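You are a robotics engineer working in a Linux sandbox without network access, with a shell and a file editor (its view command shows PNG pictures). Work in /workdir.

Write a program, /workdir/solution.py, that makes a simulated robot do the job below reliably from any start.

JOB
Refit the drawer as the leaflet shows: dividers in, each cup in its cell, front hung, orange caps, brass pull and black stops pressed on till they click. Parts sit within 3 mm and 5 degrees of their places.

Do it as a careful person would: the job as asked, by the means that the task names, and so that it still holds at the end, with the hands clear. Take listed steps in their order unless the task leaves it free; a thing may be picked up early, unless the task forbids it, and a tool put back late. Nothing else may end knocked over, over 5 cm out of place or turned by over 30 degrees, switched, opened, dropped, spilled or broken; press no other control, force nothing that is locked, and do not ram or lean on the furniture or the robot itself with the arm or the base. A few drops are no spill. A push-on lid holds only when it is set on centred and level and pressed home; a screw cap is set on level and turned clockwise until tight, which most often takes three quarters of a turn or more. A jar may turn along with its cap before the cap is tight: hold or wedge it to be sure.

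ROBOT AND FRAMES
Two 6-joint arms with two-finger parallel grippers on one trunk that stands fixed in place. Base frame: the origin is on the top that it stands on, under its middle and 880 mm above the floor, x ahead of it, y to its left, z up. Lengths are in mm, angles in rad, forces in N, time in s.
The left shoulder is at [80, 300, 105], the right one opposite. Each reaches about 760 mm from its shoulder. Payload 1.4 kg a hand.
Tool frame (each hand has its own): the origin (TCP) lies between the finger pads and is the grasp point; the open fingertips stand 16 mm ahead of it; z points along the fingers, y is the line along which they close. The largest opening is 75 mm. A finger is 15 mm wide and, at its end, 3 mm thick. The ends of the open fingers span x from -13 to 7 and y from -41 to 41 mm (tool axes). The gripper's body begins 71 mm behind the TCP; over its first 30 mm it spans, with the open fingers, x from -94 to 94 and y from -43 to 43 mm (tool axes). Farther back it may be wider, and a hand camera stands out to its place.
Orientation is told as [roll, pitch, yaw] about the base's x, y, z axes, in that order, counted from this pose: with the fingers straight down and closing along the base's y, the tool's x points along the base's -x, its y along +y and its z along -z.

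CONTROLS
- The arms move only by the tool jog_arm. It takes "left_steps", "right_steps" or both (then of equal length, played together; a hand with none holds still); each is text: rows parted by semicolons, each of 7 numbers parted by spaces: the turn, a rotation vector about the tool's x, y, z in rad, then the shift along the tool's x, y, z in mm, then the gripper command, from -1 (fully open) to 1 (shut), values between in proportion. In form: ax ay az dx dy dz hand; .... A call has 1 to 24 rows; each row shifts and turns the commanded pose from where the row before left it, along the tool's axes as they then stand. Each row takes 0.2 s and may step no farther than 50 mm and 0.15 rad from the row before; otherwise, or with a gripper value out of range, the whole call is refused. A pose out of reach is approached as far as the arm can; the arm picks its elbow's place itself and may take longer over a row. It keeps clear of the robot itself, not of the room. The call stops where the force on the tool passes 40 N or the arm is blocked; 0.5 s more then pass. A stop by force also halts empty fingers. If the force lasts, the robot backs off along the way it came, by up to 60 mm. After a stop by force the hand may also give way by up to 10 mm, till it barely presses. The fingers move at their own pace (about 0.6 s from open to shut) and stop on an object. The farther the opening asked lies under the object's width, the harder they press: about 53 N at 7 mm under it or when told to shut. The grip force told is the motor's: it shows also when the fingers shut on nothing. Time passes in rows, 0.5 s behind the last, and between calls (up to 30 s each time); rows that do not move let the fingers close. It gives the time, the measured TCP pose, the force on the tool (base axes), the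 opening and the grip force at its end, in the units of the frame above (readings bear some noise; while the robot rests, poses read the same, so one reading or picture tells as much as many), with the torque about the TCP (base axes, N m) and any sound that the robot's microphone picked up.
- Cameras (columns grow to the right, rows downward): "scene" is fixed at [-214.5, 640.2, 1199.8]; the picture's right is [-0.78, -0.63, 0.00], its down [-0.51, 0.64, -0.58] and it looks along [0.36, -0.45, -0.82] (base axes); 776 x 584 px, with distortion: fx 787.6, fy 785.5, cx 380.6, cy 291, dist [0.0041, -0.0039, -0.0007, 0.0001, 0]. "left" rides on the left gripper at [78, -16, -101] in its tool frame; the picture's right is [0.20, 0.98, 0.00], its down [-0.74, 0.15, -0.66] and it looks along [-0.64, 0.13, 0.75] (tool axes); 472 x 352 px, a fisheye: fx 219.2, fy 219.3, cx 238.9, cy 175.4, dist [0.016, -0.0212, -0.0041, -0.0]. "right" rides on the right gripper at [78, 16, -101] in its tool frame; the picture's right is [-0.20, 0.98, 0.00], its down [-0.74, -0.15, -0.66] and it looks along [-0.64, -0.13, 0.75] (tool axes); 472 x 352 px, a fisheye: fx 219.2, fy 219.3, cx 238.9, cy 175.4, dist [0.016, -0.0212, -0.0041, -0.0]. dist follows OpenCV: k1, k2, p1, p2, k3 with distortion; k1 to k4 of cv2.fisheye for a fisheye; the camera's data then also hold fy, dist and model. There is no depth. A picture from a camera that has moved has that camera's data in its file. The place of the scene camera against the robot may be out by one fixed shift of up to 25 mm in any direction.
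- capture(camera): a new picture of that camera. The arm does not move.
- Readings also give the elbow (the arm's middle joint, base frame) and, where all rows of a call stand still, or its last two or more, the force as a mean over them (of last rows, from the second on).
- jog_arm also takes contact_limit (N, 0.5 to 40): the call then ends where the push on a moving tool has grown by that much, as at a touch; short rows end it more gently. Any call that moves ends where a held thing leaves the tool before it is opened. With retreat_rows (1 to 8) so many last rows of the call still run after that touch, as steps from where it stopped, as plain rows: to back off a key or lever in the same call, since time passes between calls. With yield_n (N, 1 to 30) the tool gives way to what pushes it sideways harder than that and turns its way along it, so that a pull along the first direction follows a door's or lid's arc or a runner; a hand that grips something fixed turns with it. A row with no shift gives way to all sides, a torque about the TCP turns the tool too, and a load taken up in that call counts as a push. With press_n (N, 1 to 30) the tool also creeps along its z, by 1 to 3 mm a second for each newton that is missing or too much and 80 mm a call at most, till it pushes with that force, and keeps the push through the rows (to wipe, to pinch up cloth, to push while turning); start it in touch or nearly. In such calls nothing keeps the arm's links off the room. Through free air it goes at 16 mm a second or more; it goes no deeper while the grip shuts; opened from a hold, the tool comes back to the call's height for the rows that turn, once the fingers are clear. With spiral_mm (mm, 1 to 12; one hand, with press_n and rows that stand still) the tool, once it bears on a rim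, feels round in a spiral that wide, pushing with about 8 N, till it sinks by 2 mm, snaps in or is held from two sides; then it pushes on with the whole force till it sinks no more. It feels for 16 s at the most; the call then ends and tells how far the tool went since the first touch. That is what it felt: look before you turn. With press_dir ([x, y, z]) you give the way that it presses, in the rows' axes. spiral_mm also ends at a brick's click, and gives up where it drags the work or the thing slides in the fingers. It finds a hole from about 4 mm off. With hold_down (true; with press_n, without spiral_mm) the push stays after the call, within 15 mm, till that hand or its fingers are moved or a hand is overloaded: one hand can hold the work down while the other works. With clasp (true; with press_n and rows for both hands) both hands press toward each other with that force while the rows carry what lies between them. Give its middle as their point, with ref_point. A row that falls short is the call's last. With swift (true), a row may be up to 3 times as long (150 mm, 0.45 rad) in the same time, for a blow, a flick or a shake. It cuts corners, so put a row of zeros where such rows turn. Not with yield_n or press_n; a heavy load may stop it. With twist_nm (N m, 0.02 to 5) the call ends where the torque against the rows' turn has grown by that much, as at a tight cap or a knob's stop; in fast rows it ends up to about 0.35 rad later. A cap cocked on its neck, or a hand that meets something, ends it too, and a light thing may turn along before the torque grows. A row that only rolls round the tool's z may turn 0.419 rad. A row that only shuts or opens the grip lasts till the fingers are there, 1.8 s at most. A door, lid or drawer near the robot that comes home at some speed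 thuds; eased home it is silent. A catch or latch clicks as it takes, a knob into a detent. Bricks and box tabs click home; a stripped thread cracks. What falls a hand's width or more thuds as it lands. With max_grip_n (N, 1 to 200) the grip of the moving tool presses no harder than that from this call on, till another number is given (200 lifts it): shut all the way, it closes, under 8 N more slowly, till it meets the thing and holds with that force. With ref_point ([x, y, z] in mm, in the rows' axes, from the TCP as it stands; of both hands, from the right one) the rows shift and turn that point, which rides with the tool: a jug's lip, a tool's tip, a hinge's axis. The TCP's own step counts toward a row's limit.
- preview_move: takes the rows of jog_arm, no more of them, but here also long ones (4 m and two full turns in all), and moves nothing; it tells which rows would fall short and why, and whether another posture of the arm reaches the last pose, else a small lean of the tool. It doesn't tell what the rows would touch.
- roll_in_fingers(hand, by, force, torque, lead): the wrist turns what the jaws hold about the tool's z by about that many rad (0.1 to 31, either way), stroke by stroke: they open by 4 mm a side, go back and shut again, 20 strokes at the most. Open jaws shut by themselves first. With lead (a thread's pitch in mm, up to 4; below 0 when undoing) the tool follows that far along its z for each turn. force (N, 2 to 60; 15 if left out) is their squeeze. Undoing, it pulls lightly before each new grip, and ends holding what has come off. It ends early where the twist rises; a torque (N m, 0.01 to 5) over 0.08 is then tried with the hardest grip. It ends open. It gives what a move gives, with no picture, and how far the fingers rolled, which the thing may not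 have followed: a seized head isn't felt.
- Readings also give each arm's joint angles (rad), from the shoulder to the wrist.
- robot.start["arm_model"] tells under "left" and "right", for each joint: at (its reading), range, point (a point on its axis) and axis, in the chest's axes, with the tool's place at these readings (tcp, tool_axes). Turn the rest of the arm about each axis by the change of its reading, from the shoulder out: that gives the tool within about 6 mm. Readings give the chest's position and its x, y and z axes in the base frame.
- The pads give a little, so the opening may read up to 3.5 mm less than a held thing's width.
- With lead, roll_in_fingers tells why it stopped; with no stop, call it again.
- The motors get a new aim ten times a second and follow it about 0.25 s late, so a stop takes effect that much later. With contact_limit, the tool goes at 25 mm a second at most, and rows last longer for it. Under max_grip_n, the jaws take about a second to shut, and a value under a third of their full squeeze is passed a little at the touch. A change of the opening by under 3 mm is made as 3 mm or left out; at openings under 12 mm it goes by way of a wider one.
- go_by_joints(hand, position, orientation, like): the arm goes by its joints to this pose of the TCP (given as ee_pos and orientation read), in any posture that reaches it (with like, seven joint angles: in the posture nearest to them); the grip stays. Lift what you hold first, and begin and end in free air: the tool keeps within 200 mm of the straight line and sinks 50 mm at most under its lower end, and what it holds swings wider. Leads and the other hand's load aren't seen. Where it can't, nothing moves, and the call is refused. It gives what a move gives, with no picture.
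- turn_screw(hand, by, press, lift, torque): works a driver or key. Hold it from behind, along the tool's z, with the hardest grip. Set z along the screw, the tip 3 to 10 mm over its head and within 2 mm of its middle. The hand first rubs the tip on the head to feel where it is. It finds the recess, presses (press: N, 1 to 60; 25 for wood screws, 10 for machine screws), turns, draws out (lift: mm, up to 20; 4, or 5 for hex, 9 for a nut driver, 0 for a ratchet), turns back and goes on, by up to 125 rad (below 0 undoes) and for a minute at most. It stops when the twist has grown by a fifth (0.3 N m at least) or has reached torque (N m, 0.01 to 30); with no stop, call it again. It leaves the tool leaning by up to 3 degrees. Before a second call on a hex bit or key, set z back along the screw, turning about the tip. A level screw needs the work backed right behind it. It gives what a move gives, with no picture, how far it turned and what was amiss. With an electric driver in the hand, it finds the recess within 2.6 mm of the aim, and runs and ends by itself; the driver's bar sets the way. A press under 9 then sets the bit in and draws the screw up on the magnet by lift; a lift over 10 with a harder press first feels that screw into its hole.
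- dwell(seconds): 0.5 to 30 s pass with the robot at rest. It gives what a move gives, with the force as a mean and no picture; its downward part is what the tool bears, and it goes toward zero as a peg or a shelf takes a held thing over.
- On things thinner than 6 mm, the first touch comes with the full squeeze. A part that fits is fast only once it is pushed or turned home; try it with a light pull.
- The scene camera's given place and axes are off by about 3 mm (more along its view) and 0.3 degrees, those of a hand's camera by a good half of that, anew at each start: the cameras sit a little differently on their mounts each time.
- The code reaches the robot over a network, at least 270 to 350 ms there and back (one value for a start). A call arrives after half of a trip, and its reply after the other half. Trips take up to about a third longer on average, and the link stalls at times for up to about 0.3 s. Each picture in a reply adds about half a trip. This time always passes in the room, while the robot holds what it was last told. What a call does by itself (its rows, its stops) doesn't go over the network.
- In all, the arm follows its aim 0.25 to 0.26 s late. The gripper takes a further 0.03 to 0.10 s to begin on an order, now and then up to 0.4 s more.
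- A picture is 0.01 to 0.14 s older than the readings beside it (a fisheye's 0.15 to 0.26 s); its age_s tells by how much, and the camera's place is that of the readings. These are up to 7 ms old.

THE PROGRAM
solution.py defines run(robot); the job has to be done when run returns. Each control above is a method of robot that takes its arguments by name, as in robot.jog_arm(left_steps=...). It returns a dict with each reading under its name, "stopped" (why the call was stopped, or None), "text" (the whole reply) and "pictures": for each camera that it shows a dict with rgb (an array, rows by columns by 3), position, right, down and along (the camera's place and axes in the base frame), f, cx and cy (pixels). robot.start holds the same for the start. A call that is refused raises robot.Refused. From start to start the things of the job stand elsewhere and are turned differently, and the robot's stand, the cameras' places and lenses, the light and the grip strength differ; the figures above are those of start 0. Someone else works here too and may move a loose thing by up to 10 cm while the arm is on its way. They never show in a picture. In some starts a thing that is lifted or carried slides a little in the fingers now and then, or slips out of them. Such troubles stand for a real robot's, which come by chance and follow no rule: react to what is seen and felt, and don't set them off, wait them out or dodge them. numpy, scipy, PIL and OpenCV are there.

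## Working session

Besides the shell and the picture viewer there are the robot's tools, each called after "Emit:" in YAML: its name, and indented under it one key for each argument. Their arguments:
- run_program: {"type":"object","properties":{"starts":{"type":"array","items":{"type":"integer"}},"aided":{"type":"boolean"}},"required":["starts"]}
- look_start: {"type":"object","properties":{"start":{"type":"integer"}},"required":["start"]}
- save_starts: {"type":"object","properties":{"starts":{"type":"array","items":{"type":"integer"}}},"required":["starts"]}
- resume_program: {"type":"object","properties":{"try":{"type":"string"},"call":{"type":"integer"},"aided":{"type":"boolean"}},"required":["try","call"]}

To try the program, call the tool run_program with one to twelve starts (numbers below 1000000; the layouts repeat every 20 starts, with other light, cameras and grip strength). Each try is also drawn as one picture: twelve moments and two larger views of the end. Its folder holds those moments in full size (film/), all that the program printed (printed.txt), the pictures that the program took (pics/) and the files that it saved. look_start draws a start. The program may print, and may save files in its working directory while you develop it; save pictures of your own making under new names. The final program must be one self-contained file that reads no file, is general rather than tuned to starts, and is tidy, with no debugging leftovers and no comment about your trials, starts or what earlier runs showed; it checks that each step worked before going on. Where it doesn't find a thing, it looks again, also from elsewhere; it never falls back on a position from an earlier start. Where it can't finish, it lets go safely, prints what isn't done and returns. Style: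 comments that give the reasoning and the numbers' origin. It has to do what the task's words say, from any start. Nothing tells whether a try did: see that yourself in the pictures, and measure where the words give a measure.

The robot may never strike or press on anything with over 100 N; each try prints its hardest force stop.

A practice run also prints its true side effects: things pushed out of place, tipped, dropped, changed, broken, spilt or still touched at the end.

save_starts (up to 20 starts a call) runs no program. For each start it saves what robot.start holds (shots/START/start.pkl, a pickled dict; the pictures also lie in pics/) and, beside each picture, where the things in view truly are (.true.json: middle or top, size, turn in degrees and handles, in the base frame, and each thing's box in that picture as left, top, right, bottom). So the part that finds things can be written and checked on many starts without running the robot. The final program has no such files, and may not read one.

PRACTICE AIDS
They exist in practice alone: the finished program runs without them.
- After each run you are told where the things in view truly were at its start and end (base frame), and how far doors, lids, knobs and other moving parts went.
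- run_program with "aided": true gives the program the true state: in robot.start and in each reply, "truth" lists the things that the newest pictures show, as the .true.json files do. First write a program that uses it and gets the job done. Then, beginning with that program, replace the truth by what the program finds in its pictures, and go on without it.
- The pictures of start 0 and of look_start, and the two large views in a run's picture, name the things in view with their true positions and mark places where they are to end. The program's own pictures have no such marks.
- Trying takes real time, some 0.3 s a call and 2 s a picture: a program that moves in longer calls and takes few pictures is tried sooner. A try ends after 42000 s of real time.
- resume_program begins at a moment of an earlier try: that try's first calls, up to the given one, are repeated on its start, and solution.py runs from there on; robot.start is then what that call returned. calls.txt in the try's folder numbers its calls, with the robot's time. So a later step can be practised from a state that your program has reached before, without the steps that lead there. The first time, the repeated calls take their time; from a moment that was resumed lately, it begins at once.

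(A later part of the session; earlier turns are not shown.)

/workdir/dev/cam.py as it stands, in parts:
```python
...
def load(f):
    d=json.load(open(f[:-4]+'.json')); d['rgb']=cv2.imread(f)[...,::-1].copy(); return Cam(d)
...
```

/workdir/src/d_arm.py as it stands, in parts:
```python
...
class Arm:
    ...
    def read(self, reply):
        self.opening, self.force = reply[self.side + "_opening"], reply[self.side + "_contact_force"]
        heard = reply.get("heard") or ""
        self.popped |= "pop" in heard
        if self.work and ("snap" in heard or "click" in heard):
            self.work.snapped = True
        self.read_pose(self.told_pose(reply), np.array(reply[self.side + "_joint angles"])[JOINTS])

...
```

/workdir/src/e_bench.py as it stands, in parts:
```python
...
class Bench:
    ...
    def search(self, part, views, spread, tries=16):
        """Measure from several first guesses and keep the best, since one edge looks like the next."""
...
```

Emit:
run_program:
  starts: [166,167,168,169,170,171]
  aided: true

```text
start 166: the program ran to its end; ended at 1483 s after 697 calls; force stops 1, the hardest at 42 N; side effects: none; picture: runs/051_start166/film.png
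truly, at the start (base frame, mm): long divider middle [330.0, 408.0, 34.0], turned 0.0 degrees; long divider middle [330.0, 371.0, 34.0], turned 0.0 degrees; short divider middle [285.0, 334.0, 34.0], turned 0.0 degrees; short divider middle [285.0, 297.0, 34.0], turned 0.0 degrees; short divider middle [285.0, 260.0, 34.0], turned 0.0 degrees; short divider middle [285.0, 223.0, 34.0], turned 0.0 degrees; sage drawer front panel middle [340.0, -393.0, 62.0], turned 0.0 degrees; red insert cup middle [315.0, -309.0, 42.0], turned -90.0 degrees; blue insert cup middle [315.0, -227.0, 42.0], turned -90.0 degrees; yellow insert cup middle [407.0, -244.0, 42.0], turned -90.0 degrees; white insert cup middle [407.0, -326.0, 42.0], turned -90.0 degrees; brass edge pull middle [183.0, -292.0, 30.0], turned -90.0 degrees; locking cap middle [255.0, -199.0, 24.0], turned 151.0 degrees; rubber stop middle [250.0, -306.0, 23.0], turned -90.0 degrees; locking cap middle [250.0, -259.0, 24.0], turned -90.0 degrees; rubber stop middle [180.0, -210.0, 23.0], turned 11.0 degrees
truly, at the end (base frame, mm): long divider middle [330.0, 408.0, 34.0], turned 0.0 degrees; long divider middle [330.0, 371.0, 34.0], turned 0.0 degrees; short divider middle [285.0, 334.0, 34.0], turned 0.0 degrees; short divider middle [285.0, 297.0, 34.0], turned 0.0 degrees; short divider middle [285.0, 260.0, 34.0], turned 0.0 degrees; short divider middle [285.0, 223.0, 34.0], turned 0.0 degrees; sage drawer front panel middle [483.0, -369.0, 43.0], turned 125.0 degrees; red insert cup middle [295.0, 60.0, 56.0], turned -90.0 degrees; blue insert cup middle [365.0, -1.0, 56.0], turned -90.0 degrees; yellow insert cup middle [296.0, -62.0, 56.0], turned -90.0 degrees; white insert cup middle [229.0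, -2.0, 56.0], turned -90.0 degrees; brass edge pull middle [183.0, -292.0, 30.0], turned -90.0 degrees; locking cap middle [255.0, -199.0, 24.0], turned 151.0 degrees; rubber stop middle [405.0, -120.0, 93.0], turned 0.0 degrees; locking cap middle [250.0, -259.0, 24.0], turned -90.0 degrees; rubber stop middle [465.0, 329.0, 23.0], turned -45.0 degrees
Not fitted: front, short divider, short divider, short divider, short divider, long divider, long divider, brass pull, orange cap, orange cap, black stop, black stop.
Not fitted: lost front, short divider, short divider, short divider, short divider, long divider, long divider, brass pull, orange cap, orange cap, black stop.
Not fitted: lost front, short divider, short divider, short divider, short divider, long divider, long divider, brass pull, orange cap, orange cap, black stop.
planned [11, 13, 14, 16] failed [11, 16]

start 167: the program ran to its end; ended at 1556 s after 744 calls; force stops 0; side effects: dr front on the floor; picture: runs/051_start167/film.png
truly, at the start (base frame, mm): long divider middle [330.0, 408.0, 34.0], turned 0.0 degrees; long divider middle [330.0, 371.0, 34.0], turned 0.0 degrees; short divider middle [285.0, 334.0, 34.0], turned 0.0 degrees; short divider middle [285.0, 297.0, 34.0], turned 0.0 degrees; short divider middle [285.0, 260.0, 34.0], turned 0.0 degrees; short divider middle [285.0, 223.0, 34.0], turned 0.0 degrees; sage drawer front panel middle [340.0, -393.0, 62.0], turned 0.0 degrees; red insert cup middle [315.0, -309.0, 42.0], turned -90.0 degrees; blue insert cup middle [315.0, -227.0, 42.0], turned -90.0 degrees; yellow insert cup middle [407.0, -244.0, 42.0], turned -90.0 degrees; white insert cup middle [407.0, -326.0, 42.0], turned -90.0 degrees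; brass edge pull middle [183.0, -292.0, 30.0], turned -90.0 degrees; locking cap middle [250.0, -213.0, 24.0], turned -90.0 degrees; rubber stop middle [250.0, -306.0, 23.0], turned -90.0 degrees; locking cap middle [250.0, -259.0, 24.0], turned -90.0 degrees; rubber stop middle [198.0, -200.0, 23.0], turned -45.0 degrees
truly, at the end (base frame, mm): long divider middle [330.0, 408.0, 34.0], turned 0.0 degrees; long divider middle [330.0, 371.0, 34.0], turned 0.0 degrees; short divider middle [285.0, 334.0, 34.0], turned 0.0 degrees; short divider middle [285.0, 297.0, 34.0], turned 0.0 degrees; short divider middle [285.0, 260.0, 34.0], turned 0.0 degrees; short divider middle [285.0, 223.0, 34.0], turned 0.0 degrees; sage drawer front panel middle [796.0, -720.0, -864.0], turned 126.0 degrees; red insert cup middle [296.0, 60.0, 56.0], turned -91.0 degrees; blue insert cup middle [366.0, -1.0, 56.0], turned -90.0 degrees; yellow insert cup middle [295.0, -59.0, 56.0], turned -91.0 degrees; white insert cup middle [228.0, 0.0, 56.0], turned -89.0 degrees; brass edge pull middle [183.0, -292.0, 30.0], turned -90.0 degrees; locking cap middle [250.0, -213.0, 24.0], turned -90.0 degrees; rubber stop middle [404.0, -120.0, 93.0], turned 11.0 degrees; locking cap middle [250.0, -259.0, 24.0], turned -90.0 degrees; rubber stop middle [404.0, 120.0, 93.0], turned -165.0 degrees
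Not fitted: front, short divider, short divider, short divider, short divider, long divider, long divider, brass pull, orange cap, orange cap, black stop, black stop.
Not fitted: lost front, short divider, short divider, short divider, short divider, long divider, long divider, brass pull, orange cap, orange cap.
planned [11, 12, 14, 15] failed [11]

start 168: the program ran to its end; ended at 1950 s after 1638 calls; force stops 0; side effects: none; picture: runs/051_start168/film.png
truly, at the start (base frame, mm): long divider middle [330.0, 408.0, 34.0], turned 0.0 degrees; long divider middle [330.0, 371.0, 34.0], turned 0.0 degrees; short divider middle [285.0, 334.0, 34.0], turned 0.0 degrees; short divider middle [285.0, 297.0, 34.0], turned 0.0 degrees; short divider middle [285.0, 260.0, 34.0], turned 0.0 degrees; short divider middle [285.0, 223.0, 34.0], turned 0.0 degrees; sage drawer front panel middle [340.0, -393.0, 62.0], turned 0.0 degrees; red insert cup middle [315.0, -309.0, 42.0], turned -90.0 degrees; blue insert cup middle [315.0, -227.0, 42.0], turned -90.0 degrees; yellow insert cup middle [407.0, -244.0, 42.0], turned -90.0 degrees; white insert cup middle [407.0, -326.0, 42.0], turned -90.0 degrees; brass edge pull middle [183.0, -292.0, 30.0], turned -90.0 degrees; locking cap middle [250.0, -213.0, 24.0], turned -90.0 degrees; rubber stop middle [250.0, -306.0, 23.0], turned -90.0 degrees; locking cap middle [250.0, -259.0, 24.0], turned -90.0 degrees; rubber stop middle [193.0, -213.0, 23.0], turned -90.0 degrees
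truly, at the end (base frame, mm): long divider middle [330.0, 408.0, 34.0], turned 0.0 degrees; long divider middle [330.0, 371.0, 34.0], turned 0.0 degrees; short divider middle [285.0, 334.0, 34.0], turned 0.0 degrees; short divider middle [285.0, 297.0, 34.0], turned 0.0 degrees; short divider middle [285.0, 260.0, 34.0], turned 0.0 degrees; short divider middle [285.0, 223.0, 34.0], turned 0.0 degrees; sage drawer front panel middle [193.0, -1.0, 74.0], turned -90.0 degrees; red insert cup middle [295.0, 62.0, 56.0], turned -90.0 degrees; blue insert cup middle [366.0, -1.0, 56.0], turned -89.0 degrees; yellow insert cup middle [295.0, -61.0, 56.0], turned -89.0 degrees; white insert cup middle [228.0, -2.0, 56.0], turned -89.0 degrees; brass edge pull middle [168.0, -1.0, 112.0], turned -90.0 degrees; locking cap middle [142.0, -234.0, 8.0], turned 89.0 degrees; rubber stop middle [404.0, -120.0, 93.0], turned -30.0 degrees; locking cap middle [210.0, -126.0, 97.0], turned -60.0 degrees; rubber stop middle [404.0, 120.0, 93.0], turned -180.0 degrees
Not fitted: short divider, short divider, short divider, short divider, long divider, long divider, brass pull, orange cap, black stop, black stop.
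Not fitted: short divider, short divider, short divider, short divider, long divider, long divider, lost orange cap.
planned [11, 12, 13, 14] failed [13]

start 169: the program ran to its end; ended at 2215 s after 1953 calls; force stops 0; side effects: none; picture: runs/051_start169/film.png
truly, at the start (base frame, mm): long divider middle [330.0, 408.0, 34.0], turned 0.0 degrees; long divider middle [330.0, 371.0, 34.0], turned 0.0 degrees; short divider middle [285.0, 334.0, 34.0], turned 0.0 degrees; short divider middle [285.0, 297.0, 34.0], turned 0.0 degrees; short divider middle [285.0, 260.0, 34.0], turned 0.0 degrees; short divider middle [285.0, 223.0, 34.0], turned 0.0 degrees; sage drawer front panel middle [340.0, -393.0, 62.0], turned 0.0 degrees; red insert cup middle [315.0, -309.0, 42.0], turned -90.0 degrees; blue insert cup middle [315.0, -227.0, 42.0], turned -90.0 degrees; yellow insert cup middle [407.0, -244.0, 42.0], turned -90.0 degrees; white insert cup middle [407.0, -326.0, 42.0], turned -90.0 degrees; brass edge pull middle [183.0, -292.0, 30.0], turned -90.0 degrees; locking cap middle [239.0, -222.0, 24.0], turned 65.0 degrees; rubber stop middle [250.0, -306.0, 23.0], turned -90.0 degrees; locking cap middle [250.0, -259.0, 24.0], turned -90.0 degrees; rubber stop middle [193.0, -213.0, 23.0], turned -90.0 degrees
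truly, at the end (base frame, mm): long divider middle [330.0, 408.0, 34.0], turned 0.0 degrees; long divider middle [330.0, 371.0, 34.0], turned 0.0 degrees; short divider middle [285.0, 334.0, 34.0], turned 0.0 degrees; short divider middle [285.0, 297.0, 34.0], turned 0.0 degrees; short divider middle [285.0, 260.0, 34.0], turned 0.0 degrees; short divider middle [285.0, 223.0, 34.0], turned 0.0 degrees; sage drawer front panel middle [193.0, 0.0, 74.0], turned -90.0 degrees; red insert cup middle [296.0, 60.0, 56.0], turned -90.0 degrees; blue insert cup middle [365.0, -1.0, 56.0], turned -90.0 degrees; yellow insert cup middle [296.0, -61.0, 56.0], turned -90.0 degrees; white insert cup middle [228.0, 0.0, 56.0], turned -90.0 degrees; brass edge pull middle [160.0, -297.0, 24.0], turned -89.0 degrees; locking cap middle [210.0, -126.0, 97.0], turned -175.0 degrees; rubber stop middle [404.0, -120.0, 93.0], turned 179.0 degrees; locking cap middle [12.0, 83.0, 8.0], turned 92.0 degrees; rubber stop middle [140.0, -213.0, 9.0], turned -62.0 degrees
Not fitted: short divider, short divider, short divider, short divider, long divider, long divider, brass pull, orange cap, black stop, black stop.
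Not fitted: short divider, short divider, short divider, short divider, long divider, long divider, brass pull, lost orange cap, black stop, black stop.
Not fitted: short divider, short divider, short divider, short divider, long divider, long divider, lost brass pull, lost orange cap, black stop.
Not fitted: short divider, short divider, short divider, short divider, long divider, long divider, lost brass pull, lost orange cap, black stop.
planned [11, 13, 14, 16] failed [13, 14, 16]

start 170: the program ran to its end; ended at 1910 s after 1607 calls; force stops 0; side effects: none; picture: runs/051_start170/film.png
truly, at the start (base frame, mm): long divider middle [330.0, 408.0, 34.0], turned 0.0 degrees; long divider middle [330.0, 371.0, 34.0], turned 0.0 degrees; short divider middle [285.0, 334.0, 34.0], turned 0.0 degrees; short divider middle [285.0, 297.0, 34.0], turned 0.0 degrees; short divider middle [285.0, 260.0, 34.0], turned 0.0 degrees; short divider middle [285.0, 223.0, 34.0], turned 0.0 degrees; sage drawer front panel middle [340.0, -393.0, 62.0], turned 0.0 degrees; red insert cup middle [315.0, -309.0, 42.0], turned -90.0 degrees; blue insert cup middle [315.0, -227.0, 42.0], turned -90.0 degrees; yellow insert cup middle [407.0, -244.0, 42.0], turned -90.0 degrees; white insert cup middle [407.0, -326.0, 42.0], turned -90.0 degrees; brass edge pull middle [183.0, -292.0, 30.0], turned -90.0 degrees; locking cap middle [250.0, -213.0, 24.0], turned -90.0 degrees; rubber stop middle [250.0, -306.0, 23.0], turned -90.0 degrees; locking cap middle [250.0, -259.0, 24.0], turned -90.0 degrees; rubber stop middle [195.0, -199.0, 23.0], turned -26.0 degrees
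truly, at the end (base frame, mm): long divider middle [330.0, 408.0, 34.0], turned 0.0 degrees; long divider middle [330.0, 371.0, 34.0], turned 0.0 degrees; short divider middle [285.0, 334.0, 34.0], turned 0.0 degrees; short divider middle [285.0, 297.0, 34.0], turned 0.0 degrees; short divider middle [285.0, 260.0, 34.0], turned 0.0 degrees; short divider middle [285.0, 223.0, 34.0], turned 0.0 degrees; sage drawer front panel middle [193.0, 0.0, 74.0], turned -90.0 degrees; red insert cup middle [297.0, 61.0, 56.0], turned -90.0 degrees; blue insert cup middle [366.0, 0.0, 56.0], turned -91.0 degrees; yellow insert cup middle [296.0, -60.0, 56.0], turned -90.0 degrees; white insert cup middle [229.0, 0.0, 56.0], turned -90.0 degrees; brass edge pull middle [154.0, -249.0, 16.0], turned -80.0 degrees; locking cap middle [210.0, -126.0, 97.0], turned 3.0 degrees; rubber stop middle [404.0, -120.0, 93.0], turned 0.0 degrees; locking cap middle [210.0, 126.0, 97.0], turned 60.0 degrees; rubber stop middle [250.0, 273.0, 25.0], turned -60.0 degrees
Not fitted: short divider, short divider, short divider, short divider, long divider, long divider, brass pull, black stop, black stop.
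Not fitted: short divider, short divider, short divider, short divider, long divider, long divider, lost brass pull, black stop.
Not fitted: short divider, short divider, short divider, short divider, long divider, long divider, lost brass pull, lost black stop.
planned [11, 12, 14, 16] failed [14, 16]

start 171: the program ran to its end; ended at 1915 s after 925 calls; force stops 0; side effects: none; picture: runs/051_start171/film.png
truly, at the start (base frame, mm): long divider middle [330.0, 408.0, 34.0], turned 0.0 degrees; long divider middle [330.0, 371.0, 34.0], turned 0.0 degrees; short divider middle [285.0, 334.0, 34.0], turned 0.0 degrees; short divider middle [285.0, 297.0, 34.0], turned 0.0 degrees; short divider middle [285.0, 260.0, 34.0], turned 0.0 degrees; short divider middle [285.0, 223.0, 34.0], turned 0.0 degrees; sage drawer front panel middle [340.0, -393.0, 62.0], turned 0.0 degrees; red insert cup middle [315.0, -309.0, 42.0], turned -90.0 degrees; blue insert cup middle [315.0, -227.0, 42.0], turned -90.0 degrees; yellow insert cup middle [407.0, -244.0, 42.0], turned -90.0 degrees; white insert cup middle [407.0, -326.0, 42.0], turned -90.0 degrees; brass edge pull middle [183.0, -292.0, 30.0], turned -90.0 degrees; locking cap middle [250.0, -213.0, 24.0], turned -90.0 degrees; rubber stop middle [243.0, -298.0, 23.0], turned -41.0 degrees; locking cap middle [250.0, -259.0, 24.0], turned -90.0 degrees; rubber stop middle [193.0, -213.0, 23.0], turned -90.0 degrees
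truly, at the end (base frame, mm): long divider middle [330.0, 408.0, 34.0], turned 0.0 degrees; long divider middle [330.0, 371.0, 34.0], turned 0.0 degrees; short divider middle [285.0, 334.0, 34.0], turned 0.0 degrees; short divider middle [285.0, 297.0, 34.0], turned 0.0 degrees; short divider middle [285.0, 260.0, 34.0], turned 0.0 degrees; short divider middle [285.0, 223.0, 34.0], turned 0.0 degrees; sage drawer front panel middle [130.0, -299.0, 41.0], turned -90.0 degrees; red insert cup middle [296.0, 59.0, 56.0], turned -90.0 degrees; blue insert cup middle [366.0, 0.0, 56.0], turned -90.0 degrees; yellow insert cup middle [296.0, -61.0, 56.0], turned -90.0 degrees; white insert cup middle [229.0, 0.0, 56.0], turned -89.0 degrees; brass edge pull middle [192.0, -291.0, 31.0], turned -90.0 degrees; locking cap middle [250.0, -213.0, 24.0], turned -90.0 degrees; rubber stop middle [405.0, -120.0, 93.0], turned 61.0 degrees; locking cap middle [250.0, -259.0, 24.0], turned -90.0 degrees; rubber stop middle [404.0, 120.0, 93.0], turned 18.0 degrees
Not fitted: front, short divider, short divider, short divider, short divider, long divider, long divider, brass pull, orange cap, orange cap, black stop, black stop.
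Not fitted: lost front, short divider, short divider, short divider, short divider, long divider, long divider, brass pull, orange cap, orange cap.
planned [11, 14, 15, 16] failed [11]
```

```bash
cd /workdir; cat > dev/t56.py <<'E'
import pickle,re,sys,glob
for d in sorted(glob.glob('runs/%s*'%sys.argv[1])):
    L=pickle.load(open(d+'/log.pkl','rb'))['log']; T=open(d+'/out.txt').read().split('\n'); print('==',d[5:])
    for i,l in enumerate(T):
        m=re.search(r'\[(\d+) \d+s\] *INJECT (.*?) row (\d+ of \d+) at (\[.*?\])',l)
        if not m: continue
        n=int(m[1]); word={'front':'front','brass pull':'pull','orange cap':'cap','black stop':'stop'}.get(m[2],m[2].split()[0])
        before=set(); after=None
        for e in L:
            if e['k']!='look' and 'r' in e and e['r'].get('truth'):
                for t in e['r']['truth']:
                    if word in t['name']:
                        if e['n']<n-3: before.add(tuple(t['centre']))
                        elif e['n']>n+4 and after is None and tuple(t['centre']) not in before: after=t
        j=next((k for k in range(i+1,len(T)) if 'INJECT' in T[k] or '=== STEP' in T[k] or 'FAILED' in T[k]),len(T)-1)
        sb=[re.sub(r'.*SETBACK (the )?','',x)[:48] for x in T[i+2:j] if 'SETBACK' in x]
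        print(n,m[2],m[3],re.sub(r'\s+',' ',m[4]),'->',after and (after['centre'],after['yaw'],'tilt',after['tilt'],after['foot_top_z']),'FAIL' if 'FAILED' in T[j] else 'ok'); 
        if sb: print('      ',sb)
E
python3 dev/t56.py 051
```

```text
== 051_start166
245 front 34 of 42 [148.7 -30.2 74.1] -> ([147.0, -88.0, 46.0], -88.0, 'tilt', 0, [0.0, 92.0]) ok
274 front 6 of 11 [153.4 -5.8 67.9] -> ([104.0, -39.0, 42.0], -80.0, 'tilt', 100, [-1.0, 84.0]) FAIL
       ['right arm is held up', 'front does not come down on its place', 'front does not come down on its place', 'right arm stopped: stopped in row 15 (right hand', 'right arm finds no clear way', 'no grip on the front can be reached']
550 black stop 5 of 11 [116.3 47.2 123.7] -> ([106.0, -21.0, 7.0], -176.0, 'tilt', 180, [0.0, 14.0]) FAIL
       ['black stop does not go in', 'black stop does not go in']
== 051_start167
222 front 5 of 28 [ 339.8 -374.4 66.1] -> ([796.0, -720.0, -864.0], 126.0, 'tilt', 59, [-910.0, -817.0]) FAIL
       ['held thing left the tool (injected)', 'front cannot be found', 'front cannot be found', 'front cannot be found', 'front cannot be found', 'front cannot be found', 'front cannot be found', 'front cannot be found']
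563 black stop 4 of 14 [ 356.7 -227.7 69.1] -> ([274.0, -280.0, 23.0], -80.0, 'tilt', 0, [16.0, 30.0]) ok
== 051_start168
226 front 2 of 27 [ 356. -379. 73.5] -> ([347.0, -394.0, 79.0], -1.0, 'tilt', 6, [15.0, 143.0]) ok
278 front 36 of 42 [153.4 -9.1 66.1] -> ([153.0, -53.0, 46.0], -91.0, 'tilt', 0, [0.0, 92.0]) ok
365 orange cap 1 of 10 [ 227.8 -200. 87.8] -> ([249.0, -259.0, 24.0], -90.0, 'tilt', 0, [16.0, 32.0]) ok
463 orange cap 9 of 20 [116.7 -63.1 94.8] -> ([142.0, -234.0, 8.0], 89.0, 'tilt', 87, [-3.0, 19.0]) FAIL
       ['no grip on the orange cap can be reached', 'no grip on the orange cap can be reached', 'no grip on the orange cap can be reached']
1276 brass pull 3 of 17 [ 144.8 -211.9 126.5] -> ([184.0, -284.0, 30.0], -84.0, 'tilt', 0, [22.0, 38.0]) ok
       ['right arm stopped: no reach', 'right arm stopped: no reach']
== 051_start169
238 front 28 of 39 [134.5 -88.1 79.7] -> ([143.0, -129.0, 46.0], -89.0, 'tilt', 1, [0.0, 92.0]) ok
       ['right arm stopped: no reach']
275 front 1 of 15 [114. -92.8 42.7] -> ([144.0, -129.0, 46.0], -89.0, 'tilt', 1, [-1.0, 92.0]) ok
443 orange cap 9 of 13 [210. 125.7 128.7] -> ([12.0, 83.0, 8.0], 92.0, 'tilt', 87, [-3.0, 19.0]) FAIL
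       ['orange cap is not where it was', 'orange cap is not where it was', 'orange cap is not where it was']
1404 black stop 19 of 26 [97.6 77.7 59. ] -> ([140.0, -213.0, 9.0], -62.0, 'tilt', 86, [-3.0, 21.0]) FAIL
       ['right arm finds no clear way', 'right arm stopped: no reach', 'right arm stopped: no reach']
== 051_start170
233 front 27 of 31 [ 315.2 -375.8 54.3] -> ([333.0, -378.0, 62.0], -98.0, 'tilt', 0, [16.0, 108.0]) ok
263 front 23 of 41 [ 125. -165. 91.5] -> ([141.0, -197.0, 45.0], -88.0, 'tilt', 5, [-3.0, 93.0]) ok
356 orange cap 2 of 10 [ 215.2 -192.4 120.8] -> ([245.0, -214.0, 24.0], -88.0, 'tilt', 0, [16.0, 32.0]) ok
1566 black stop 11 of 25 [282.8 304.3 104.7] -> ([250.0, 273.0, 25.0], -60.0, 'tilt', 90, [14.0, 35.0]) FAIL
       ['no grip on the black stop can be reached', 'no grip on the black stop can be reached', 'no grip on the black stop can be reached']
== 051_start171
243 front 12 of 38 [ 218.2 -277.4 144. ] -> ([243.0, -325.0, 91.0], -110.0, 'tilt', 15, [1.0, 180.0]) FAIL
       ['front cannot be found', 'front cannot be found', 'front cannot be found', 'front cannot be found', 'front cannot be found', 'front cannot be found', 'front is not where it was']
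568 black stop 10 of 14 [ 404.4 -121.5 128.2] -> ([329.0, -232.0, 23.0], 0.0, 'tilt', 0, [16.0, 30.0]) ok
689 black stop 8 of 18 [ 79.7 -60.7 60.4] -> ([196.0, -220.0, 23.0], -97.0, 'tilt', 0, [16.0, 30.0]) ok
       ['right arm is held up', 'right arm is held up']
```

```bash
cd /workdir; ls runs | tail -15; for s in 169 170; do echo == $s; grep -n -A14 "STEP 14" runs/051_start$s/out.txt | cut -c1-220 | head -40; done
```

```text
049_start147
050_start158
050_start159
050_start160
050_start161
050_start162
050_start163
050_start164
050_start165
051_start166
051_start167
051_start168
051_start169
051_start170
051_start171
== 169
456:[567 1245s] === STEP 14 real 2814
457-[568 1246s]   opening r 60.4 -> 60.8
458-[615 1268s]   opening r 49.4 -> 49.9
459-[1016 1268s]  grip right brass pull pick [ 182.4 -300.7   39. ] [ 0.   0.4 89.9] w 40.4 place [ 329.5 -345.2   33. ] [ 0.   0.4 69.8] RELAY
460-[1016 1268s] PICK brass pull
461-[1017 1450s]  opening r 49.4 -> 49.9
462-[1018 1450s]  route r to [ 182.4 -300.7   73.6] [ 0.   0.4 89.9] ok
463-[1021 1455s]  look r [0.49] 1 innov [-0.4   0.22 -0.4   0.61  2.67 -1.54]
464-[1021 1455s]  search brass pull 1 fit 0.29 moved [-6.28  3.48  0.04  4.53 -3.99 -4.72] at [ 176.1 -288.1   22. ] [ 0.3 -0.2 -0.4]
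465-[1021 1455s] SETBACK the brass pull is not where it was
466-[1023 1460s] route r to [ 296.8 -279.6  159.6] [  0.2 -11.4  57.2] ok
467-[1024 1463s] FIND brass pull
468-[1025 1465s]  opening r 0 -> 0.0
469-[1026 1465s]  route r to [ 284.2 -409.6  161.6] [ 0.  14.6 60. ] ok
470-[1028 1469s]  look r [0.46] 1 innov [ 0.5   0.07 -0.11 -3.27  0.23  0.51]
== 170
424:[528 1017s] === STEP 14 real 2529
425-[529 1017s] route l to [293.7 301.1 158. ] [-0.4 -6.  -0.2] ok
426-[531 1022s]   opening r 60.4 -> 60.7
427-[648 1066s]   opening r 49.4 -> 50.0
428-[1201 1066s]  grip right brass pull pick [ 186.4 -293.5   38.8] [ 0.  -8.6 90.2] w 40.4 place [169.2  -1.3 120.9] [ 0.  -8.6 90. ] final
429-[1201 1066s] PICK brass pull
430-[1202 1281s]  opening r 60.4 -> 60.7
431-[1203 1281s]  route r to [ 186.4 -293.5   73.5] [ 0.  -8.6 90.2] ok
432-[1206 1290s]  look r [0.43] 1 innov [-0.2  -0.09 -0.1  -2.67 -1.25 -2.85]
433-[1206 1290s]  search brass pull 1 fit 0.54 moved [ 0.35  1.12 -0.82 -1.21 -3.87 -5.86] at [ 182.7 -291.1   21.1] [-0.1 -0.2 -0.1]
434-[1209 1297s]  opening r 0 -> 40.0
435-[1210 1300s] INSERT
436-[1211 1300s]  route r to [169.2  -2.3 153.4] [ 0.  -8.5 90. ] ok
437-[1212 1307s]     <jog_arm> None right hand out of reach, approached as far as the arm can: row 12 (row 12: the arm would meet the robot's body; short by 12.0 mm and 0.07 rad)
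438-[1212 1307s] SETBACK the right arm stopped: no reach
```

```bash
cd /workdir; cat dev/x_drop.py; wc -l src/*.py
```

```text
# practice only: open the fingers at a random point of some carries
ATTEMPTS = 6
_rows, _send, _travel = Arm.rows, Arm.send, Bench.travel
DROP = dict(step=None, plan={}, rng=None)
def _r(self, commands):
    r = _rows(self, commands); k = getattr(self, 'open_from', None)
    if k is not None:
        key = self.side + '_steps'; g = np.clip(1 - (self.grip.width + 8) / 37.5, -1, 1)
        r[key] = '; '.join(l if i < k else l.rsplit(' ', 1)[0] + ' %.4f' % g for i, l in enumerate(r[key].split('; ')))
    return r
def _s(self, commands, **o):
    if not getattr(self, 'doomed', 0): return _send(self, commands, **o)
    self.doomed = 0; k = int(DROP['rng'].uniform(0, 1) * max(len(commands) - 3, 1)); first = max(k - 18, 0)
    if first: _send(self, commands[:first])
    self.open_from = k - first
    try: _send(self, commands[first:k + 3])
    finally: self.open_from = None
    say('INJECT', self.load.name, 'row', k, 'of', len(commands), 'at', showp(self.load.pose))
    _send(self, np.array([self.command] * 4))
    self.command, self.synced = self.motors, False
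    raise Setback('the held thing left the tool (injected)')
def _t(self, arm, path):
    if DROP.get('second') and DROP['step'] == 11 and arm.load and arm.grip.width == 18 and path is not None and self.going_home: DROP['second'] = False; DROP['plan'][11] = 0
    if arm.load and path is not None and DROP['step'] in DROP['plan']:
        DROP['plan'][DROP['step']] -= 1
        if DROP['plan'][DROP['step']] < 0:
            del DROP['plan'][DROP['step']]
            if DROP['step'] in DROP['again']: DROP['again'].clear(); DROP['second'] = True
            if not arm.synced: arm.sync()
            arm.doomed = 1
    return _travel(self, arm, path)
Arm.rows, Arm.send, Bench.travel = _r, _s, _t
Bench.going_home = False
hook(Fitter, 'choose_move', lambda s, o, *a: setattr(s, 'going_home', o[3]))
def run(robot):
    t0 = time.time(); states = {}; failed = []
    rng = DROP['rng'] = np.random.default_rng(int(robot.start['pictures']['left']['rgb'].sum()))
    plan = {11: int(rng.integers(2)), 14: 0}; DROP['again'] = {11}
    for s in rng.choice([12, 13, 15, 16], 2, replace=False): plan[int(s)] = int(rng.integers(2)) if s in (13, 16) else 0
    DROP['plan'] = dict(plan); say('PLANNED', plan)
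    job = DEV['job'] = Job(Spy(robot)); LOG.append(dict(k='start', n=0, r=robot.start))
    try:
        for i, step in enumerate(job.steps()):
            if 11 in failed and i in (12, 13, 14) or i not in STEPS: continue
            globals()['ATTEMPTS'] = 8 if i == 11 else 4
            DROP['step'] = i
            states[i] = pickle.dumps(save_state(job)); say('=== STEP', i, 'real %.0f' % (time.time() - t0))
            try: job.persist(*step)
            except Setback as e:
                say('FAILED', i, e); failed.append(i); DROP['step'] = None
                if i < 7: break
                job.finish()
                if not step[1].placed and not step[1].found: step[1].name = 'lost ' + step[1].name
        DROP['step'] = None
        job.finish()
    except Exception:
        say(traceback.format_exc()); print('step', i, traceback.format_exc().strip().split('\n')[-1][:200])
    print('planned', sorted(plan), 'failed', failed)
    say('END real %.0f' % (time.time() - t0))
    pickle.dump(dict(log=LOG, states=states), open('log.pkl', 'wb'))
Fitter.note = lambda s, e: say('SETBACK', e)
   197 src/a_geometry.py
   346 src/b_kit.py
   215 src/c_vision.py
   397 src/d_arm.py
   423 src/e_bench.py
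   475 src/f_skills.py
   134 src/g_job.py
  2187 total
```

```bash
cd /workdir; grep -n "SETBACK\|INJECT\|FAILED\|=== STEP\|grip \|FIND" runs/051_start169/out.txt | awk -F: '$1>330' | cut -c1-200 | head -50; echo; grep -n "SETBACK\|INJECT\|FAILED\|=== STEP\|grip \|FIND\|<jog" runs/051_start170/out.txt | awk -F: '$1>=424' | cut -c1-220 | head -40
```

```text
337:[384 828s] === STEP 13 real 2076
340:[408 834s]  grip right orange cap pick [ 249.4 -258.9   36.5] [-0. -0. -0.] w 16 place [108.2 -71.4  20.5] [ 0.  -0.  86.3] RELAY
359:[431 910s]  grip left orange cap pick [107.4 -69.9  20.5] [  0.    0.  -93.8] w 16 place [210.  126.  109.1] [ -0.  -0. -30.] final
370:[443 945s]   INJECT orange cap row 9 of 13 at [210.  125.7 128.7] [ -0.3  -0.2 150.1]
371:[444 947s] SETBACK the held thing left the tool (injected)
373:[448 954s] FIND orange cap
384:[465 976s]  grip left orange cap pick [10.1 86.5 18.9] [ -0.2  34.2 119.8] w 16 place [213.1 131.4 107.2] [-0.  34.4 60. ] final
391:[472 1012s] SETBACK the orange cap is not where it was
393:[476 1028s] FIND orange cap
404:[494 1051s]  grip left orange cap pick [ 5.5 86.5 18.6] [  0.   34.4 150. ] w 16 place [213.1 131.4 107.2] [ 0.  34.4 60. ] final
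411:[501 1090s] SETBACK the orange cap is not where it was
413:[505 1107s] FIND orange cap
445:[554 1186s]  grip left orange cap pick [ 8.8 85.6 18.6] [  0.   34.4 150. ] w 16 place [213.1 131.4 107.2] [ 0.  34.4 60. ] final
452:[561 1224s] SETBACK the orange cap is not where it was
453:[561 1224s] FAILED 13 one step failed 4 times
456:[567 1245s] === STEP 14 real 2814
459:[1016 1268s]  grip right brass pull pick [ 182.4 -300.7   39. ] [ 0.   0.4 89.9] w 40.4 place [ 329.5 -345.2   33. ] [ 0.   0.4 69.8] RELAY
465:[1021 1455s] SETBACK the brass pull is not where it was
467:[1024 1463s] FIND brass pull
479:[1117 1493s] SETBACK no grip on the brass pull can be reached
480:[1117 1493s] FIND brass pull
492:[1165 1561s] SETBACK no grip on the brass pull can be reached
493:[1165 1561s] FIND brass pull
505:[1305 1614s] SETBACK no grip on the brass pull can be reached
506:[1305 1614s] FAILED 14 one step failed 4 times
507:[1305 1614s] === STEP 15 real 3615
509:[1332 1677s]  grip right black stop pick [ 249.4 -305.9   36.5] [ 0. -0. -0.] w 18 place [ 404.2 -120.   106.3] [  0.  -0. -90.] final
552:[1378 1791s] === STEP 16 real 3940
555:[1390 1801s]  grip right black stop pick [ 192.8 -212.6   36.5] [ -0.   0. -90.] w 18 place [ 80.6 104.1  20.5] [  0.   -0.  126.8] RELAY
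564:[1404 1862s]   INJECT black stop row 19 of 26 at [97.6 77.7 59. ] [  -1.9   -0.8 -151.1]
565:[1405 1864s] SETBACK the held thing left the tool (injected)
567:[1409 1873s] FIND black stop
579:[1591 1918s]  grip right black stop pick [ 38.  207.7  20. ] [   0.    18.5 -151.4] w 18 place [ 71.5 -99.9  20. ] [  -0.    18.5 -144.4] RELAY
584:[1593 1986s] SETBACK the right arm finds no clear way
587:[1763 2011s]  grip right black stop pick [ 44.9 202.1  16.8] [ -0.  -48.7 120. ] w 18 place [  90.2 -103.8   16.8] [  0.  -48.7  23.7] RELAY
593:[1768 2088s] SETBACK the right arm stopped: no reach
597:[1943 2125s]  grip right black stop pick [ 38.2 208.   20.1] [   0.    16.4 -154. ] w 18 place [  83.2 -106.1   20.1] [   0.    16.4 -142.6] RELAY
603:[1948 2202s] SETBACK the right arm stopped: no reach
604:[1948 2202s] FAILED 16 one step failed 4 times

424:[528 1017s] === STEP 14 real 2529
428:[1201 1066s]  grip right brass pull pick [ 186.4 -293.5   38.8] [ 0.  -8.6 90.2] w 40.4 place [169.2  -1.3 120.9] [ 0.  -8.6 90. ] final
437:[1212 1307s]     <jog_arm> None right hand out of reach, approached as far as the arm can: row 12 (row 12: the arm would meet the robot's body; short by 12.0 mm and 0.07 rad)
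438:[1212 1307s] SETBACK the right arm stopped: no reach
440:[1214 1311s]    <jog_arm> None right hand out of reach, approached as far as the arm can: row 6 (row 6: joint 4 at its end (1 is at the shoulder); short by 3.0 mm and 0.0 rad)
441:[1214 1311s] SETBACK the right arm stopped: no reach
442:[1215 1312s]    <jog_arm> None right hand out of reach, approached as far as the arm can: row 1 (row 1: joint 4 at its end (1 is at the shoulder); short by 4.0 mm and 0.017 rad)
443:[1215 1312s] SETBACK the right arm stopped: no reach
445:[1218 1318s] FIND brass pull
455:[1232 1344s] SETBACK no grip on the brass pull can be reached
456:[1232 1344s] FIND brass pull
489:[1399 1437s] SETBACK no grip on the brass pull can be reached
490:[1399 1437s] FIND brass pull
521:[1444 1573s] SETBACK the brass pull cannot be found
522:[1444 1573s] FAILED 14 one step failed 4 times
525:[1448 1592s] === STEP 15 real 3571
527:[1465 1594s]  grip right black stop pick [ 246.7 -304.5   36. ] [  0.  -17.2 -30. ] w 18 place [ 402.6 -122.8  105.8] [  0.  -17.2  60. ] final
568:[1507 1688s]     <jog_arm> None heard: snap
570:[1509 1693s] === STEP 16 real 3865
573:[1517 1698s]  grip right black stop pick [ 194.7 -198.9   36.5] [ -0.   0. -90.] w 18 place [ 73.8 104.3  20.5] [  0.   -0.  111.2] RELAY
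593:[1554 1778s]  grip left black stop pick [ 70.8 106.5  20. ] [  0.  -17.2  -8.7] w 18 place [404.2 123.3 105.8] [  0.  -17.2 -90. ] final
603:[1566 1814s]     <jog_arm> None heard: thud
604:[1566 1814s]   INJECT black stop row 11 of 25 at [282.8 304.3 104.7] [ -35.6  -22.5 -174.6]
605:[1567 1816s] SETBACK the held thing left the tool (injected)
607:[1571 1823s] FIND black stop
617:[1583 1838s] SETBACK no grip on the black stop can be reached
618:[1583 1838s] FIND black stop
628:[1595 1876s] SETBACK no grip on the black stop can be reached
629:[1595 1876s] FIND black stop
639:[1607 1910s] SETBACK no grip on the black stop can be reached
640:[1607 1910s] FAILED 16 one step failed 4 times
```

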